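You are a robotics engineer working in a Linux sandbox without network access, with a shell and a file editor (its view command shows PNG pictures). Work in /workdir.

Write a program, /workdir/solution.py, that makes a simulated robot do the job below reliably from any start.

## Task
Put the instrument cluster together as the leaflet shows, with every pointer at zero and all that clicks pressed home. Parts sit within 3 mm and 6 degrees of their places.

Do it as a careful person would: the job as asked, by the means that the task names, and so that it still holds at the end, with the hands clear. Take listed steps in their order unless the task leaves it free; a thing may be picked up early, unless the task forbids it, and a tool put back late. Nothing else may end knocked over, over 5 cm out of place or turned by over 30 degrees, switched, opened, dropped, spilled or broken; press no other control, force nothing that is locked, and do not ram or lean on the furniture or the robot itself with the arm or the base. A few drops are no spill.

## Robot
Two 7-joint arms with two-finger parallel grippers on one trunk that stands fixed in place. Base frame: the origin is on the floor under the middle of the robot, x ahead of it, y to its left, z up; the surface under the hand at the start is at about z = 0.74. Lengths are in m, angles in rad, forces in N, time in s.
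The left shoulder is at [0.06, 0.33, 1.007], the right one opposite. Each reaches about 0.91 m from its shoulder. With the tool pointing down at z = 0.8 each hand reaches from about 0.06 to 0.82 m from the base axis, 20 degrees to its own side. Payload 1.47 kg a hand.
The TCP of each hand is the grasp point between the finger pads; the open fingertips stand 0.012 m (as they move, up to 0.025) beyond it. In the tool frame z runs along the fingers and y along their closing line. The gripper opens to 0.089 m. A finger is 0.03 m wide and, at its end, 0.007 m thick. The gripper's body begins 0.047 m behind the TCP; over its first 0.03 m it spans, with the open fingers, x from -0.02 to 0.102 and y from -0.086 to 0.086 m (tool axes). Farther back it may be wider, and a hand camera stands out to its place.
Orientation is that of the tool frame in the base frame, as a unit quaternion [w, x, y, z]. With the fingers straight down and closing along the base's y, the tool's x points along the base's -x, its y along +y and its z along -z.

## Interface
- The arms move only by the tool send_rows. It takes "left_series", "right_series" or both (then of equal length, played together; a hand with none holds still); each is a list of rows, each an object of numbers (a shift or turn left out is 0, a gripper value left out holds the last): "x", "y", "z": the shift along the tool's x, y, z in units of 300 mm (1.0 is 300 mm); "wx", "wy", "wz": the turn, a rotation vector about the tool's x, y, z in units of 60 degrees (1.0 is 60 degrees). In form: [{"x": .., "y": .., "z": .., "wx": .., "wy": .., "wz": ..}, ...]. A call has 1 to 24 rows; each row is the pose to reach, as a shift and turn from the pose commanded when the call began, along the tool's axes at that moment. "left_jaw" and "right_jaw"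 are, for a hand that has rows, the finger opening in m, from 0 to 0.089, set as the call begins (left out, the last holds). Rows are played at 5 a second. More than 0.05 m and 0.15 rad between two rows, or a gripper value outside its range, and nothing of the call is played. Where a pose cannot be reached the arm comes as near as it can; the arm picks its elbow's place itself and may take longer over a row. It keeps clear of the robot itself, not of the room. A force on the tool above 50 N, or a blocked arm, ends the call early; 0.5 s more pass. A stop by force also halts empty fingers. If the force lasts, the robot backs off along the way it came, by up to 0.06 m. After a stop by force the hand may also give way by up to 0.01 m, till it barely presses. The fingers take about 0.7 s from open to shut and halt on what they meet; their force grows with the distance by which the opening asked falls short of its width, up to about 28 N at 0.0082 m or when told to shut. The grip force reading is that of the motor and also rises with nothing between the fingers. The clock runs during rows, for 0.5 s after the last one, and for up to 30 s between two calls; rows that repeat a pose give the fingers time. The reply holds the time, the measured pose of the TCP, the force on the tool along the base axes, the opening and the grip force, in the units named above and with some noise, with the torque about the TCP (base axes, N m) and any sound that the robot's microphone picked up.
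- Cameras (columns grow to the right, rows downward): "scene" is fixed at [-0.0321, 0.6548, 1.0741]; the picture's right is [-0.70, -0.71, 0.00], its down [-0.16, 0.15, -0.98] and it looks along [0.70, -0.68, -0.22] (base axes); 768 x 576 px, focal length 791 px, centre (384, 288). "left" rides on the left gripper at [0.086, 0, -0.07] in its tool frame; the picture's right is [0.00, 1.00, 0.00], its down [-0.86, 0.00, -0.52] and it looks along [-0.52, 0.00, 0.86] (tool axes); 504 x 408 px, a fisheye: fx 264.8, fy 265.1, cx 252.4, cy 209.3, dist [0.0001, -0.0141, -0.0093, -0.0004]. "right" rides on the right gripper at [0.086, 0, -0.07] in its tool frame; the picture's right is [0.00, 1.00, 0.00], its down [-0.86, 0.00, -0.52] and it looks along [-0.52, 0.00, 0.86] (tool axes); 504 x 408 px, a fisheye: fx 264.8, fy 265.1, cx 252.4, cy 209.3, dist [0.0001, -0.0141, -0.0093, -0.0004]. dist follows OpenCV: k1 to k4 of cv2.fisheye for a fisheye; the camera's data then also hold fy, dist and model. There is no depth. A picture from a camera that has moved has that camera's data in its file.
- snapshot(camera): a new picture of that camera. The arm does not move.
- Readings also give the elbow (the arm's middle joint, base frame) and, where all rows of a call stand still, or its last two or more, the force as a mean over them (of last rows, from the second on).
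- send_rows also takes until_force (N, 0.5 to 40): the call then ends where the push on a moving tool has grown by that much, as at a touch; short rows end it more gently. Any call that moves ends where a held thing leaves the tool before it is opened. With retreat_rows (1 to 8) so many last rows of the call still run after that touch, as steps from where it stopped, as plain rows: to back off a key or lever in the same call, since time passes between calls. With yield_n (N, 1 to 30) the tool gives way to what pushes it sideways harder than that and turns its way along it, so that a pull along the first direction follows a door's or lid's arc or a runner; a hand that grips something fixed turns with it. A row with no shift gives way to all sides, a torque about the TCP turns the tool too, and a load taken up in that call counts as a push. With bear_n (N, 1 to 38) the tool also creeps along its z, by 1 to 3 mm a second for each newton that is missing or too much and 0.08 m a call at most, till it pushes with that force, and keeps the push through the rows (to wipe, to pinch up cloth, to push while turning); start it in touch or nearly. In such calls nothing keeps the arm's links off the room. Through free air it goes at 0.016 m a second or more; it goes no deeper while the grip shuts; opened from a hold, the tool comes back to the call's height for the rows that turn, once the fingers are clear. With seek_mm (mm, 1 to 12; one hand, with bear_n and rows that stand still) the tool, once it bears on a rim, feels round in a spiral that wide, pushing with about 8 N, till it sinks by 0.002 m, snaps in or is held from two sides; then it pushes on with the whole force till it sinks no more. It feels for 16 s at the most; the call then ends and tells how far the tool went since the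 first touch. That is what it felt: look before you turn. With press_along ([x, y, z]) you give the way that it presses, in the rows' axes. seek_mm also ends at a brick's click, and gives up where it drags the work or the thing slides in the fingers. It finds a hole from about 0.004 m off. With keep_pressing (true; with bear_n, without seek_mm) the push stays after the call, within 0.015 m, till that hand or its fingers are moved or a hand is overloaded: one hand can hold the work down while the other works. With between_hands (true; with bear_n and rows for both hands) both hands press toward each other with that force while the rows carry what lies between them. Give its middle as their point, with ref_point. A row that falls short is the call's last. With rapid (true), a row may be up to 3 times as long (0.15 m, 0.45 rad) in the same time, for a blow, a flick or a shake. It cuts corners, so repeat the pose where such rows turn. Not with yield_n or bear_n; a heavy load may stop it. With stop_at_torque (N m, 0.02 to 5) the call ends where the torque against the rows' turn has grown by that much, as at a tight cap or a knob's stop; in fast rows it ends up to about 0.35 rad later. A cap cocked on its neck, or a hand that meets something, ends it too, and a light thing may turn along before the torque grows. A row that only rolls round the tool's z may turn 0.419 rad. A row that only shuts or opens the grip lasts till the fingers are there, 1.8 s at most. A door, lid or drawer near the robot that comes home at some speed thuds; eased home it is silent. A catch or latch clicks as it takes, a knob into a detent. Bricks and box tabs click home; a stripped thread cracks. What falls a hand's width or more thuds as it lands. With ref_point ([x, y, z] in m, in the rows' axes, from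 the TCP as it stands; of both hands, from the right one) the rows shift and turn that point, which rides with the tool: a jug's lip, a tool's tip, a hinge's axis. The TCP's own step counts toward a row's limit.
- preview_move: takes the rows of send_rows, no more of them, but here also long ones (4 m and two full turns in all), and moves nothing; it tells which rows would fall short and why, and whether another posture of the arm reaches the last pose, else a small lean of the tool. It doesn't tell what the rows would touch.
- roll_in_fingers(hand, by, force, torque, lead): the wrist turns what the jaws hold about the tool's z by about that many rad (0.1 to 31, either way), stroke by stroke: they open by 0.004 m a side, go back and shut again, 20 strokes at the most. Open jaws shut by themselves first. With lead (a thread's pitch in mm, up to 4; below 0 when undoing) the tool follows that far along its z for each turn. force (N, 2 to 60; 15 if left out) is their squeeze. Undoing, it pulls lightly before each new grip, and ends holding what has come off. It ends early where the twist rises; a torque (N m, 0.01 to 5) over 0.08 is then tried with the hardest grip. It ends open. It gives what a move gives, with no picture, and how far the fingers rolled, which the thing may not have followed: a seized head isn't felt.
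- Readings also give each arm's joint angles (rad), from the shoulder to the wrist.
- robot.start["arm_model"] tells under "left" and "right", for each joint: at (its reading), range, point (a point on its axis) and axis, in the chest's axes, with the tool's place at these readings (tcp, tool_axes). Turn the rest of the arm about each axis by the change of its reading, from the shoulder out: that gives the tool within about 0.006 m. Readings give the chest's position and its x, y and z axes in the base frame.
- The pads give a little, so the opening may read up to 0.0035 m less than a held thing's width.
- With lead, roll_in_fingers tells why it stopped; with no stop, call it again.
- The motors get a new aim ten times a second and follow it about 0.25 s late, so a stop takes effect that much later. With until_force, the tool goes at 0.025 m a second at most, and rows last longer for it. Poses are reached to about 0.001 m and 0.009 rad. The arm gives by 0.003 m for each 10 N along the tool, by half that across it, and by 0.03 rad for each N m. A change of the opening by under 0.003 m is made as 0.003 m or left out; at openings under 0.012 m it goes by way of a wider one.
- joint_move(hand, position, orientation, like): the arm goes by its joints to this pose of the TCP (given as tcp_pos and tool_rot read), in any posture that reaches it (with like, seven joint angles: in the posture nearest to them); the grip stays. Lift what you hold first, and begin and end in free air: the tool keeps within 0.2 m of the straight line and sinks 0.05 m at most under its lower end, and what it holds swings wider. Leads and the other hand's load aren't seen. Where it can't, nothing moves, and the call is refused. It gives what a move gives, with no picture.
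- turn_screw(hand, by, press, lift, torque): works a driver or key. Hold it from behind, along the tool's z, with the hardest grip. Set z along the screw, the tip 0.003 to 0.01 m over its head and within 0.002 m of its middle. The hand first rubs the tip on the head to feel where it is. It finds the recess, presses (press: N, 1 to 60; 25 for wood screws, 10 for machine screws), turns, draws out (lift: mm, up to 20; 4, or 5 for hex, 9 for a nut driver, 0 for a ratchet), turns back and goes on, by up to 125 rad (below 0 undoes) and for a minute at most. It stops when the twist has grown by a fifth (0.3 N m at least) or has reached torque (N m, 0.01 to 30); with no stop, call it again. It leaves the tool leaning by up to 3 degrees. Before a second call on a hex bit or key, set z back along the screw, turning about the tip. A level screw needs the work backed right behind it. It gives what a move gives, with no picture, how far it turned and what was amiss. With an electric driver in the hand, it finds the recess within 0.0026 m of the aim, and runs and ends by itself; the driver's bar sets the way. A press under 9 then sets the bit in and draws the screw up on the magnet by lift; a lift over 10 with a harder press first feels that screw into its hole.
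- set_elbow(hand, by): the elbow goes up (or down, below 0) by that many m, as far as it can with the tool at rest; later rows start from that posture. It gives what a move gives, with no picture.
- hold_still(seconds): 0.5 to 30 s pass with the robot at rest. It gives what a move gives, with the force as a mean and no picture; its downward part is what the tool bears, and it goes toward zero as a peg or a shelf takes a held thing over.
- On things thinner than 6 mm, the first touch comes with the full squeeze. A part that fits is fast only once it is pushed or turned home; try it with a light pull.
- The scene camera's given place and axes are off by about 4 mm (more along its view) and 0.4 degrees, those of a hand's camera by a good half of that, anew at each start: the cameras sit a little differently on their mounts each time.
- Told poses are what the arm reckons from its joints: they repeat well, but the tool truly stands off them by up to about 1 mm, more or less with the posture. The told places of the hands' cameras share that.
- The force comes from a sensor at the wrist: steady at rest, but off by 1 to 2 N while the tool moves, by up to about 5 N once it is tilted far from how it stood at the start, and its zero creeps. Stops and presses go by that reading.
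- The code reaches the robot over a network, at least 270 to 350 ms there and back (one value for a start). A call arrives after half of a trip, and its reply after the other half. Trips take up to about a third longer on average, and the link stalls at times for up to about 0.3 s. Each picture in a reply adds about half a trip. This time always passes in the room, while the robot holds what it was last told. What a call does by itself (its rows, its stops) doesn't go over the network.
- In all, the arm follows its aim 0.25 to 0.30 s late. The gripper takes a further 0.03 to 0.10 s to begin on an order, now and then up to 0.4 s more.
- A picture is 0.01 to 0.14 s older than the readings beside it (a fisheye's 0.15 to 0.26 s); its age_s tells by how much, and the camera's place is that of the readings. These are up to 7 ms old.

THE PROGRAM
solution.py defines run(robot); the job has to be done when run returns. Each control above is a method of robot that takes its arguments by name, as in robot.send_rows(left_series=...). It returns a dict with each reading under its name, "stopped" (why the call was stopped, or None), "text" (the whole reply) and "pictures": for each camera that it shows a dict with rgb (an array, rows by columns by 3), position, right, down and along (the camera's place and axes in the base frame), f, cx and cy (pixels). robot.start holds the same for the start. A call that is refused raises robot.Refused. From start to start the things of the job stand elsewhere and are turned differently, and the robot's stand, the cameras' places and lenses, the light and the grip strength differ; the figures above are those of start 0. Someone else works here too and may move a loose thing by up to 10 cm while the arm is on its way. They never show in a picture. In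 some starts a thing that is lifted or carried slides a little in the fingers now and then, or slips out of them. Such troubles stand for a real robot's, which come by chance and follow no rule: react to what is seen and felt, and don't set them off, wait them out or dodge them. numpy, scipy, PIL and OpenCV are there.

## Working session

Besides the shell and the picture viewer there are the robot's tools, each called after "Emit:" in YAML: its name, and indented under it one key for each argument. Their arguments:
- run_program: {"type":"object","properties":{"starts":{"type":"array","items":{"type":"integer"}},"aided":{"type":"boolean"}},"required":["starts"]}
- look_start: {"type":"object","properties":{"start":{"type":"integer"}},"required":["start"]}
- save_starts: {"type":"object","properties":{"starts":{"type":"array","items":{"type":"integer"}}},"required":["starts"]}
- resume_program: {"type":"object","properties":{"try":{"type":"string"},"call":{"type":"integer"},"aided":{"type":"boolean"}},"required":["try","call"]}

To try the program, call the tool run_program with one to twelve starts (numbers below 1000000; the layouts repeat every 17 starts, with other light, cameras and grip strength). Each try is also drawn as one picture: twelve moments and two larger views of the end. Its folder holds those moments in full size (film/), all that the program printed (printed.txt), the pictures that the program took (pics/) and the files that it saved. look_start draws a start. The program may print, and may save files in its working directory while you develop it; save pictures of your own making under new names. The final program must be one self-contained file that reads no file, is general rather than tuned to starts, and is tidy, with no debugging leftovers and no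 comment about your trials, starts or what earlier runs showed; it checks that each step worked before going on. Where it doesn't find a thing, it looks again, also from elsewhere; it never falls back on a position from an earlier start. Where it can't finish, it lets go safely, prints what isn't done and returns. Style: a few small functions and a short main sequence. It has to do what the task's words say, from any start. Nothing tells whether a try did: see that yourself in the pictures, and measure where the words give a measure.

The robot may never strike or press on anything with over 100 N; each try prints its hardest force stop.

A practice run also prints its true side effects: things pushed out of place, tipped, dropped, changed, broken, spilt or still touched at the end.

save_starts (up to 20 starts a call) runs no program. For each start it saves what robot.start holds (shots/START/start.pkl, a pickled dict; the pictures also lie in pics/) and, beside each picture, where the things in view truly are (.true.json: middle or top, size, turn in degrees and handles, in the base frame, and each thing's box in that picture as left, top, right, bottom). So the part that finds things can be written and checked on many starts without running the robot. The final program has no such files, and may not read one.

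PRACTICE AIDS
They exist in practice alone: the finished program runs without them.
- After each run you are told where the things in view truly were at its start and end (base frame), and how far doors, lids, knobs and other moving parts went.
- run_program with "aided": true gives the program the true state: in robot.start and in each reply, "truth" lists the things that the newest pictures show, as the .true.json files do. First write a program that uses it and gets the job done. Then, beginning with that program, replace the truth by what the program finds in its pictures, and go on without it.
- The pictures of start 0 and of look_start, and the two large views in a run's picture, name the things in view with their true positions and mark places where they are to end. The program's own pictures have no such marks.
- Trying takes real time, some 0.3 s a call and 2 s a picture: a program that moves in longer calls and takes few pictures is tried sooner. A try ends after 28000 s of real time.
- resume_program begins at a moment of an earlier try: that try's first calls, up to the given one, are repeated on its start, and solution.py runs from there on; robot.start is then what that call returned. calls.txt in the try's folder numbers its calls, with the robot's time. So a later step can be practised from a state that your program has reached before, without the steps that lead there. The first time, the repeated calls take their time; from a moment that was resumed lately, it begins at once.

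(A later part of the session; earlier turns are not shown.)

View /workdir/v/a.png

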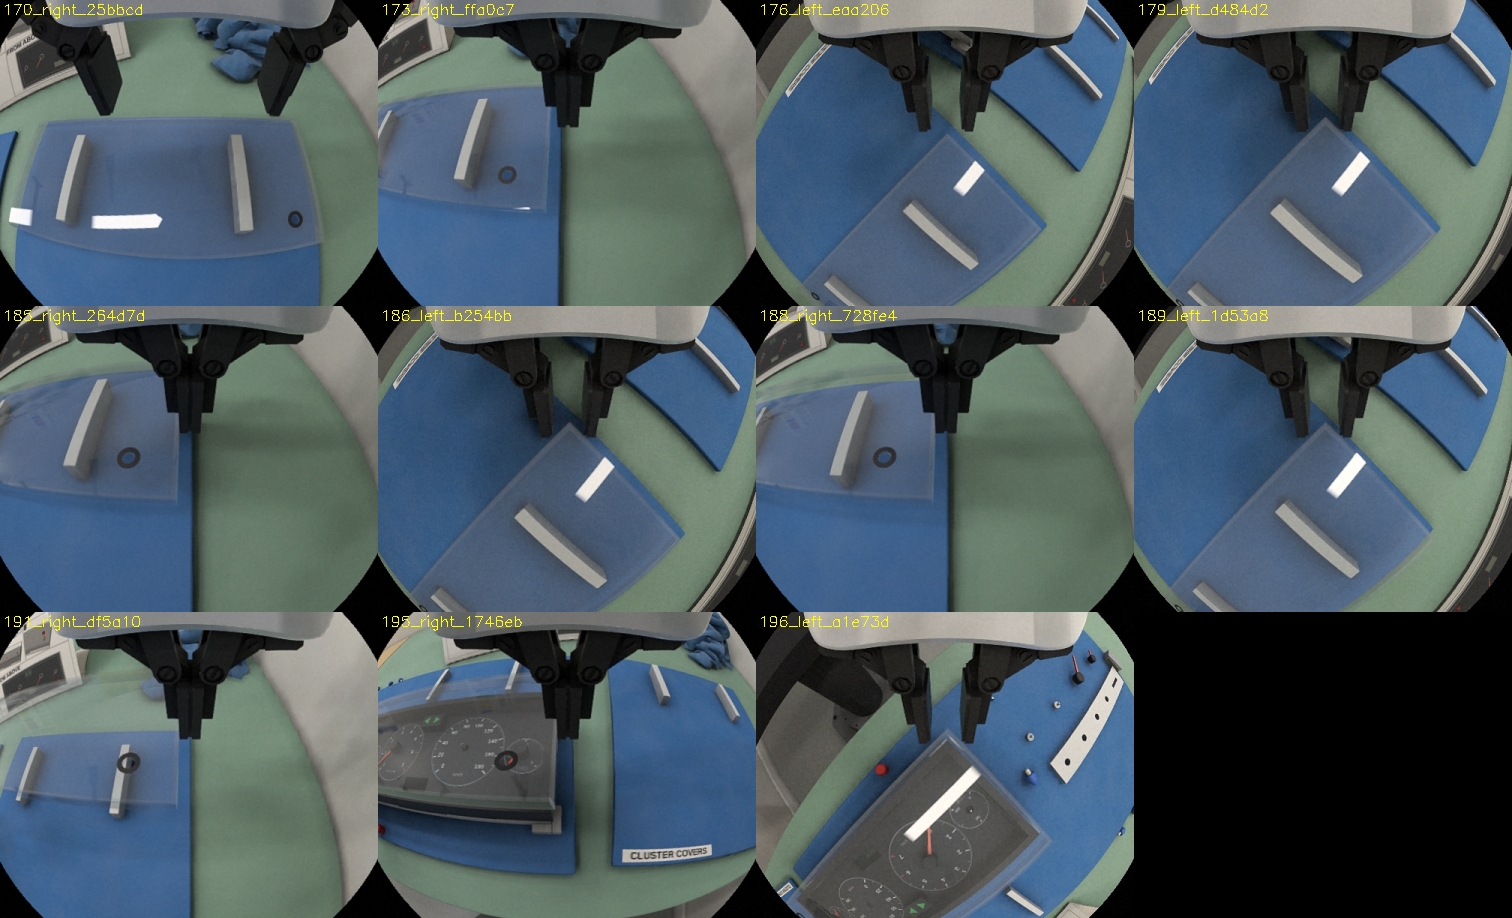

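```bash
cd /workdir && ls && wc -l src/*.py e*.py dev*.py
```

```text
__pycache__
dev.py
devlog.py
e1.py
e2.py
e3.py
e4.py
e5.py
e6.py
e7.py
e8.py
geo.py
lp.py
m1.py
m2.py
m3.py
m4.py
m5.py
meas.py
mk.sh
pics
pr.sh
runs
sheet.py
shots
solution.py
src
start0
t1.py
t2.py
t3.py
t4.py
t5.py
t6.py
v
x1.py
x2.py
x3.py
xlib.py
   87 src/10_base.py
  224 src/20_vision.py
  122 src/30_hand.py
   52 src/40_parts.py
   19 e1.py
   40 e2.py
   41 e3.py
   30 e4.py
   55 e5.py
   36 e6.py
   14 e7.py
   35 e8.py
   31 dev.py
   46 devlog.py
  832 total
```

```bash
cd /workdir && cat src/10_base.py src/20_vision.py
```

```text
"""Puts the instrument cluster together in the order of the leaflet.

Poses are 4x4 matrices. Part frames have x to the right and y to the rear of the
finished cluster and z up; their measures are given in mm.
"""
import cv2
import numpy as np
from scipy import ndimage
from scipy.spatial.transform import Rotation

MM = 1e-3


class Trouble(Exception):
    """A step did not work out."""


# ---------------------------------------------------------------- poses

def pose(position=(0, 0, 0), rotation=np.eye(3)):
    T = np.eye(4)
    T[:3, :3], T[:3, 3] = rotation, position
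    return T


def shift(x=0.0, y=0.0, z=0.0):
    """A shift in mm."""
    return pose(np.array([x, y, z]) * MM)


def spin(vector):
    """A turn by a rotation vector in rad."""
    return pose(rotation=cv2.Rodrigues(np.array(vector, float))[0])


def turn(x=0.0, y=0.0, z=0.0):
    """A turn by a rotation vector in degrees."""
    return spin(np.radians([x, y, z]))


def inv(T):
    return pose(-T[:3, :3].T @ T[:3, 3], T[:3, :3].T)


def apply(T, points):
    return np.asarray(points) @ T[:3, :3].T + T[:3, 3]


def rotvec(T):
    return Rotation.from_matrix(T[:3, :3]).as_rotvec()


def unit(v):
    return v / (np.linalg.norm(v, axis=-1, keepdims=True) + 1e-12)


def heading(T):
    return np.degrees(np.arctan2(T[1, 0], T[0, 0]))


def level(T):
    return pose(T[:3, 3]) @ turn(z=heading(T))


def apart(A, B):
    """The distance in mm and the angle in degrees between two poses."""
    return np.linalg.norm(A[:3, 3] - B[:3, 3]) / MM, np.degrees(np.linalg.norm(rotvec(inv(A) @ B)))


def blend(A, B, t):
    T = A @ spin(rotvec(inv(A) @ B) * t)
    T[:3, 3] = A[:3, 3] + t * (B[:3, 3] - A[:3, 3])
    return T


DOWN = turn(y=180)
CAMERA = shift(86, 0, -70) @ turn(y=-31) @ turn(z=90)


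def hand_at(position, yaw=0.0, lean=0.0):
    """A tool pose pointing down; at yaw 0 its camera is on the robot's side, and lean tips it forward."""
    return pose(position) @ turn(z=yaw) @ turn(y=-lean) @ DOWN


def tip_length(width):
    """How far the fingertips stand beyond the TCP (mm) at this opening (mm)."""
    return np.sqrt(55 ** 2 - (width / 2 - 9) ** 2) - 29.0


# ---------------------------------------------------------------- shapes

def line(a, b, sign=0, step=4.0):
    """Edge samples: point, tangent and contrast (1: brighter on the tangent's left seen from above)."""
    a, b = np.array(a, float), np.array(b, float)
    n = max(2, int(np.linalg.norm(b - a) / step))
    t = np.linspace(0, 1, n + 2)[1:-1, None]
    return np.hstack([(a + t * (b - a)) * MM, np.tile([*unit(b - a), sign], (n, 1))])


def frame(x, y, z, w, h, sign=0, step=4.0):
    corners = [(x + i * w / 2, y + j * h / 2, z) for i, j in ((-1, -1), (1, -1), (1, 1), (-1, 1))]
    return np.vstack([line(corners[k - 1], corners[k], sign, step) for k in range(4)])


def ring(x, y, z, r, sign=0, n=16):
    a = np.arange(n) * 2 * np.pi / n
    c, s, one = np.cos(a), np.sin(a), np.ones(n)
    return np.stack([(x + r * c) * MM, (y + r * s) * MM, z * one * MM, -s, c, 0 * one, sign * one], 1)


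class Box:
    def __init__(self, x, y, z):
        self.low, self.high = np.sort([x, y, z], 1).T * MM

    def span(self, origin, rays):
        """Where the rays enter and leave the solid."""
        rays = np.where(np.abs(rays) < 1e-9, 1e-9, rays)
        a, b = (self.low - origin) / rays, (self.high - origin) / rays
        return np.minimum(a, b).max(-1), np.maximum(a, b).min(-1)

    def distance(self, points):
        return np.linalg.norm(np.maximum(0, np.maximum(self.low - points, points - self.high)), axis=-1)

    def outline(self, eye, step):
        (x0, y0, z0), (x1, y1, z1) = self.low / MM, self.high / MM
        return np.vstack([frame((x0 + x1) / 2, (y0 + y1) / 2, z, x1 - x0, y1 - y0, 0, step) for z in (z0, z1)]
                         + [line((x, y, z0), (x, y, z1), 0, step) for x in (x0, x1) for y in (y0, y1)])


class Rod:
    """An upright cylinder."""

    def __init__(self, x, y, z, r):
        self.centre, self.z, self.r = np.array([x, y]) * MM, np.array(z) * MM, r * MM

    def span(self, origin, rays):
        o, d = origin[:2] - self.centre, rays[..., :2]
        a, b = (d * d).sum(-1) + 1e-12, d @ o
        square = b * b - a * (o @ o - self.r ** 2)
        root = np.sqrt(np.abs(square)) * np.sign(square)
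        ends = (self.z - origin[2]) / np.where(np.abs(rays[..., 2:]) < 1e-9, 1e-9, rays[..., 2:])
        return np.maximum((-b - root) / a, ends.min(-1)), np.minimum((-b + root) / a, ends.max(-1))

    def distance(self, points):
        side = np.linalg.norm(points[..., :2] - self.centre, axis=-1) - self.r
        end = np.maximum(self.z[0] - points[..., 2], points[..., 2] - self.z[1])
        return np.hypot(np.maximum(side, 0), np.maximum(end, 0))

    def outline(self, eye, step):
        (x, y), (z0, z1), r = self.centre / MM, self.z / MM, self.r / MM
        edges = [ring(x, y, z, r, 0, max(12, int(6.3 * r / step))) for z in (z0, z1)]
        to_eye = eye[:2] - self.centre
        half = np.arccos(min(1.0, self.r / (np.linalg.norm(to_eye) + 1e-9)))
        for a in np.arctan2(to_eye[1], to_eye[0]) + np.array([-half, half]):
            p = (x + r * np.cos(a), y + r * np.sin(a))
            edges.append(line((*p, z0), (*p, z1), 0, step))
        return np.vstack(edges)


class Shape:
    """Solids, and the edges by which they are recognised: given marks and the outlines of some solids."""

    def __init__(self, solids, marks=(), outlined=(), step=1.5):
        self.solids, self.marks, self.outlined, self.step = [*solids, *outlined], list(marks), outlined, step

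    def hides(self, eye, points, margin=0.6 * MM):
        depth = np.linalg.norm(points - eye, axis=-1)
        rays, hidden = (points - eye) / depth[..., None], np.zeros(depth.shape, bool)
        for solid in self.solids:
            enter, leave = solid.span(eye, rays)
            hidden |= (enter > 0) & (np.minimum(leave, depth) - enter > margin)
        return hidden

    def edges(self, eye):
        edges = np.vstack(self.marks + [solid.outline(eye, self.step) for solid in self.outlined])
        return edges[~self.hides(eye, edges[:, :3])]

    def distance(self, points):
        return np.min([solid.distance(points) for solid in self.solids], 0)


def gripper_shape(width, grow=0.0):
    """The gripper in its tool frame, with the edges of the fingers that its camera sees."""
    h, t, g = width / 2, tip_length(width), grow
    solids, marks = [Box((-40, 38), (-54, 54), (-150, -44 + g))], []
    for s in (-1, 1):
        solids += [Box((-15.5 - g, 15.5 + g), (s * (h - g), s * (h + 7 + g)), (t - 42, t + g)),
                   Box((-8 - g, 8 + g), (s * h, s * (h + 13 + g)), (t - 42, t - 9 + g)),
                   Box((-16 - g, 16 + g), (s * (h - g - 2), s * (h / 2 + 52 + g)), (-60, t - 42 + g))]
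        marks += [line((15.6, s * (h + 7.3), t - 15), (15.6, s * (h + 7.3), t - 4), 0, 1.0),
                  line((-15, s * (h + 0.3), t - 19), (-15, s * (h + 0.3), t - 3), 0, 1.5),
                  line((-14, s * (h + 0.3), t - 0.9), (14, s * (h + 0.3), t - 0.9), 0, 2.0)]
    return Shape(solids, marks)


# ---------------------------------------------------------------- pictures

class View:
    """A picture of a hand's camera, with the pose of the tool that took it."""

    def __init__(self, picture, hand):
        self.hand, self.width = hand, hand.width
        self.rgb = picture['rgb'].astype(np.float32)
        self.focal = np.array([picture['f'], picture['fy']])
        self.centre = np.array([picture['cx'], picture['cy']])
        self.dist = np.array([*picture['dist'][::-1], 1.0])
        axes = Rotation.from_matrix(np.array([picture[k] for k in ('right', 'down', 'along')]).T)
        self.tool = pose(picture['position'], axes.as_matrix()) @ inv(CAMERA)
        self.gripper = gripper_shape(self.width, grow=1.2)

    @property
    def camera(self):
        return self.tool @ self.hand.mount

    def project(self, points):
        """Pixels of points given in the camera's frame."""
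        r = np.linalg.norm(points[..., :2], axis=-1) + 1e-12
        angle = np.arctan2(r, points[..., 2])
        return self.centre + self.focal * points[..., :2] * (angle * np.polyval(self.dist, angle ** 2) / r)[..., None]

    def colours(self, pixels, how=cv2.INTER_LINEAR):
        pixels = pixels.astype(np.float32)
        return cv2.remap(self.rgb, pixels[..., 0], pixels[..., 1], how)

    def shows(self, points, past_gripper=True):
        """Which points of the camera's frame lie in the picture."""
        pixels, size = self.project(points), np.array(self.rgb.shape[1::-1])
        seen = ((pixels > 3) & (pixels < size - 4)).all(-1) & (unit(points)[..., 2] > 0.53)
        if past_gripper:
            mount = self.hand.mount
            seen &= ~self.gripper.hides(mount[:3, 3], apply(mount, points), 0.0)
        return seen

    def find_edges(self, T, edges, reach):
        """For each edge sample the strongest step in colour across it: pixel, normal and weight."""
        points = apply(T, edges[:, :3])
        pixels = self.project(points)
        along = unit(self.project(points + 1e-4 * edges[:, 3:6] @ T[:3, :3].T) - pixels)
        normal = along[:, ::-1] * (1, -1)
        offsets = np.arange(-reach - 1, reach + 1.01, 0.25)
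        across = pixels[:, None] + offsets[:, None] * normal[:, None]
        profile = sum(self.colours(across + k * along[:, None], cv2.INTER_CUBIC) for k in (-1, 0, 1)) / 3
        step, offsets = profile[:, 6:] - profile[:, :-6], offsets[3:-3]
        strength = np.where(edges[:, 6:] == 0, np.linalg.norm(step, axis=2), edges[:, 6:] * step.sum(2) / 1.7)
        before, here, after = strength[:, :-2], strength[:, 1:-1], strength[:, 2:]
        peaks = np.where((here >= before) & (here > after), here, 0) / (1 + (offsets[1:-1] / reach) ** 2)
        best = np.arange(len(edges)), peaks.argmax(1)
        a, b, c = before[best], here[best], after[best]
        offset = offsets[1:-1][best[1]] + 0.25 * np.clip((a - c) / (2 * (a - 2 * b + c) - 1e-6), -1, 1)
        return pixels + offset[:, None] * normal, normal, np.clip((peaks[best] - 5) / 20, 0, 1)


def fit_edges(pairs, place, spread, reaches):
    """Finds the parameters x for which shapes best match pictures.

    pairs holds (view, shape, other things in the way); place(x) gives each shape's pose in
    its camera, and spread how far each parameter is expected to be from zero.
    Returns x and the share of the edges that were found where they belong.
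    """
    spread = np.asarray(spread, float)
    x, share = np.zeros(len(spread)), 0.0
    for reach in reaches:
        found = []
        for k, ((view, shape, others), T) in enumerate(zip(pairs, place(x))):
            if others is None:
                edges = np.vstack(shape.marks)
            else:
                edges = shape.edges(inv(T)[:3, 3])
                points = apply(T, edges[:, :3])
                seen = view.shows(points)
                for other, where in others:
                    into = inv(where) @ view.camera
                    seen &= ~other.hides(into[:3, 3], apply(into, points))
                edges = edges[seen]
            if len(edges) > 3:
                found.append((k, view, edges[:, :3], *view.find_edges(T, edges, reach)))
        if not found:
            return x, 0.0

        def misses(x):
            poses = place(x)
            return np.concatenate([((view.project(apply(poses[k], points)) - pixels) * normal).sum(1)
                                   for k, view, points, pixels, normal, _ in found])
        clear = np.concatenate([f[-1] for f in found])
        miss, change = misses(x), np.zeros(len(x))
        slopes = np.stack([(misses(x + 0.01 * e) - miss) / 0.01 for e in np.eye(len(x))], 1)
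        for scale in (0.6, 0.4, 0.25, 0.2, 0.2):
            weight = 4 * clear / (1 + ((miss + slopes @ change) / (scale * reach)) ** 2) ** 2
            change = -np.linalg.solve(slopes.T * weight @ slopes + np.diag(spread ** -2),
                                      slopes.T * weight @ miss + x / spread ** 2)
        x = x + change
        share = np.mean((clear > 0.15) & (np.abs(miss + slopes @ change) < 0.7))
    return x, share


def nudge(x):
    return shift(*x[:3]) @ turn(*x[3:6])


FIXED = 1e-3
FLAT = (5, 5, 2, FIXED, FIXED, 4)
FREE = (5, 5, 5, 3, 3, 4)
WIDE, NARROW = (7, 5, 3.5, 2.5, 1.5, 1.5), (3, 2, 1.5, 1.5)


def locate(views, shape, guess, spread=FLAT, reaches=WIDE, others=()):
    """A part's pose near a guess, and how well it matches; spread is along and about the part's axes."""
    cameras = [inv(view.camera) @ guess for view in views]
    x, share = fit_edges([(view, shape, others) for view in views],
                         lambda x: [C @ nudge(x) for C in cameras], spread, reaches)
    return guess @ nudge(x), share
```

```bash
cd /workdir && cat src/30_hand.py src/40_parts.py
```

```text
# ---------------------------------------------------------------- arms

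class Arm:
    """Forward and inverse kinematics from the robot's own arm model."""

    def __init__(self, start, side):
        model = start['arm_model'][side]
        self.chest = pose(start['chest position'], np.array(start['chest axes']).T)
        self.zero, self.limits = np.array(model['at']), np.array(model['range']).T
        self.points, self.axes = np.array(model['point']), unit(np.array(model['axis']))
        self.tool = pose(model['tcp'], Rotation.from_matrix(np.array(model['tool_axes']).T).as_matrix())
        self.shoulder = apply(self.chest, self.points[0])
        self.sense = 1 if side == 'left' else -1

    def forward(self, q):
        """The tool's pose and its Jacobian."""
        T, points, axes = self.chest, [], []
        for point, axis, angle in zip(self.points, self.axes, q - self.zero):
            points.append(apply(T, point))
            axes.append(T[:3, :3] @ axis)
            joint = spin(axis * angle)
            joint[:3, 3] = point - joint[:3, :3] @ point
            T = T @ joint
        T = T @ self.tool
        return T, np.vstack([np.cross(axes, T[:3, 3] - points).T, np.transpose(axes)])

    def spare(self, T):
        """How much reach is left at this pose, in m."""
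        to_shoulder = self.shoulder - apply(T, (0, 0, -0.247))
        along = to_shoulder @ T[:3, 2]
        return 0.648 - np.hypot(along, np.sqrt(max(to_shoulder @ to_shoulder - along ** 2, 0)) - 0.076)

    def posture(self, T):
        """Joint angles for a pose with the elbow up and clear of the joint limits, or None."""
        way = apply(T, (0, 0, -0.247)) - self.shoulder
        azimuth = np.arctan2(way[1], way[0])
        roll = (self.sense * (np.arctan2(-T[1, 0], -T[0, 0]) - azimuth)) % (2 * np.pi) - np.pi
        low, high = self.limits[0] + 0.25, self.limits[1] - 0.25
        for last in (roll, -roll, 0.0):
            q = np.array([-self.sense * azimuth, 0.4, 0.0, 1.9, 0.0, 0.9, np.clip(last, low[6], high[6])])
            for step in range(40):
                now, jacobian = self.forward(q)
                error = np.r_[T[:3, 3] - now[:3, 3], 0.3 * rotvec(T @ inv(now))]
                jacobian[3:] *= 0.3
                wish = np.where((q < low) | (q > high), 0.1, [0, 0, 1e-2, 0, 0, 0, 0]) * (step < 30)
                goal = np.clip(q * [1, 1, 0, 1, 1, 1, 1], low, high)
                change = np.linalg.solve(jacobian.T @ jacobian + np.diag(wish ** 2 + 2e-4),
                                         jacobian.T @ error + wish ** 2 * (goal - q))
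                q = q + change * min(1, 0.4 / (np.abs(change).max() + 1e-9))
            if np.linalg.norm(error) < 1e-3 and (q > low - 0.12).all() and (q < high + 0.12).all():
                return q
        return None


class Hand:
    """One arm with its gripper and camera."""

    def __init__(self, robot, side):
        self.robot, self.side, self.arm = robot, side, Arm(robot.start, side)
        self.mount, self.heard = CAMERA, ''
        self.note(robot.start)
        self.aim = self.pose

    def note(self, reply):
        """Takes over the readings of a reply."""
        w, x, y, z = reply[self.side + '_tool_rot']
        self.pose = pose(reply[self.side + '_tcp_pos'], Rotation.from_quat([x, y, z, w]).as_matrix())
        self.force = np.array(reply[self.side + '_ft_force'])
        self.width = reply[self.side + '_grip_width'] / MM
        self.text, self.stopped = reply['text'], reply['stopped']

    def rows(self, path):
        steps = [inv(self.aim) @ T for T in path]
        return [dict(zip(('x', 'y', 'z', 'wx', 'wy', 'wz'),
                         np.r_[step[:3, 3] / 0.3, rotvec(step) / (np.pi / 3)].tolist())) for step in steps]

    def arrive(self, reply, goal, on_line=True):
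        """Keeps track of the commanded pose after a move; tells whether the goal was reached."""
        self.note(reply)
        if 'out of reach' in self.text or not on_line:
            self.aim = self.pose
            return False
        if self.stopped:
            way = goal[:3, 3] - self.aim[:3, 3]
            done = (self.pose[:3, 3] - self.aim[:3, 3]) @ way / (way @ way + 1e-9)
            goal = blend(self.aim, goal, np.clip(done, 0, 1))
        self.aim = goal
        return not self.stopped

    def move(self, goal, jaw=None, step=30.0, rest=0, **options):
        """Goes straight to a pose, by step mm a row, and rests there for some rows."""
        while True:
            distance, angle = apart(self.aim, goal)
            count = max(1, int(np.ceil(max(distance / step, angle / 7))))
            path = [blend(self.aim, goal, (k + 1) / count) for k in range(min(count, 24 - rest))]
            last = len(path) == count
            order = {self.side + '_series': self.rows(path + [goal] * (rest * last)), **options}
            if jaw is not None:
                order[self.side + '_jaw'] = float(np.clip(jaw * MM, 0, 0.089))
            reached = self.arrive(self.robot.send_rows(**order), path[-1], 'bear_n' not in options)
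            if last or not reached:
                return reached

    def travel(self, goal):
        """Goes through free air by the joints."""
        q = self.arm.posture(goal)
        if q is None:
            raise Trouble('a pose is out of reach')
        x, y, z, w = Rotation.from_matrix(goal[:3, :3]).as_quat()
        self.note(self.robot.joint_move(hand=self.side, position=goal[:3, 3].tolist(),
                                        orientation=[w, x, y, z], like=q.tolist()))
        self.aim = goal

    def jaw(self, width):
        self.move(self.aim, jaw=width, rest=2)

    def look(self):
        view = View(self.robot.snapshot(camera=self.side)['pictures'][self.side], self)
        self.pose = view.tool
        return view


# ---------------------------------------------------------------- parts

def mirrored(*places):
    return [(s * x, y) for x, y in places for s in (-1, 1)]


SOCKETS, SPINDLES, SLOT, STEM = mirrored((21, 27), (79, -29)), mirrored((48, 6), (105, -2)), (0, -33), (108, -36)

HOUSING = Shape([Box((-128, 128), (s * 50, s * 52), (-30, 0)) for s in (-1, 1)]
                + [Box((s * 126, s * 128), (-52, 52), (-30, 0)) for s in (-1, 1)],
                [frame(0, 0, 0, 256, 104, 1), frame(0, 0, 0, 252, 100, -1)])
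CIRCUIT = Shape([Box((-124, 124), (-48, 48), (-1.6, 0)), Rod(*STEM, (0, 50), 1.6)]
                + [Rod(*p, (0, 8), 14.4) for p in SPINDLES] + [Rod(*p, (8, 22), 1) for p in SPINDLES],
                [frame(0, 0, 0, 248, 96, step=8), frame(*SLOT, 0, 24.8, 3.7, -1, 3)]
                + [ring(*p, 0, 3.6, -1, 12) for p in SOCKETS] + [ring(*p, 8, 14.5, 1, 24) for p in SPINDLES])
DIAL = Shape([Box((-124, 124), (-48, 48), (-2, 0)), Box((-14, 14), (29, 43), (0, 11))],
             [frame(0, 0, 0, 248, 96, step=6), frame(*SLOT, 0, 31.7, 13.7)]
             + [ring(*p, 0, r + d * 0.45, d, 24) for p, r in zip(SPINDLES, (37.75, 37.75, 16.75, 16.75))
                for d in (-1, 1)])


def calibrate(hand, views, housing, circuit):
    """Finds how the camera sits on its hand from its own fingers and the level housing and circuit board."""
    pairs = [(view, shape, others) for view in views
             for shape, others in ((gripper_shape(view.width), None), (HOUSING, ()), (CIRCUIT, ()))]
    start = hand.mount

    def place(x):
        mount = inv(start @ nudge(x))
        parts = [T @ shift(*p[:3]) @ turn(z=p[3]) for T, p in ((housing, x[6:10]), (circuit, x[10:14]))]
        return [mount @ T for view in views for T in (np.eye(4), *(inv(view.tool) @ part for part in parts))]
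    x, share = fit_edges(pairs, place, [3, 3, 5, 0.4, 0.4, 0.4] + [6, 6, 6, 3] * 2, (14, 10) + WIDE)
    hand.mount = start @ nudge(x)
    return x, share
LAMP = Shape([], outlined=[Rod(0, 0, (-4.5, 0), 3.25), Rod(0, 0, (0, 9), 5.75), Rod(0, 0, (9, 14), 2.5)])
DISPLAY = Shape([], outlined=[Box((-17, 17), (-8, 8), (0, 15)), Box((-12, 12), (-1.5, 1.5), (-4.5, 0))])
BUTTON = Shape([], outlined=[Rod(0, 0, (-13, 0), 5.5)])
HOOD = Shape([Box((-131, 131), (s * 48, s * 55), (-23, 0)) for s in (-1, 1)]
             + [Box((s * 124, s * 131), (-55, 55), (-23, 0)) for s in (-1, 1)],
             [frame(0, 0, z, w, h) for z, w, h in ((0, 262, 110), (0, 248, 96), (-23, 262, 110))])


def pointer_shape(radius, length):
    """A pointer with its origin on top of the hub and its needle along x."""
    return Shape([], [line((radius + 1, s * 1.4, -4.5), (length, s * 0.8, -4.5), 0, 1.5) for s in (-1, 1)],
                 [Rod(0, 0, (-10, 0), radius)])


POINTERS = [pointer_shape(7, 35), pointer_shape(5.5, 16)]
LENS = Shape([], [ring(*STEM, 0, 6.5, -1, 24), ring(*STEM, 0, 3.7, 1, 12), line((-134, -58, 0), (134, -58, 0), 1)])
```

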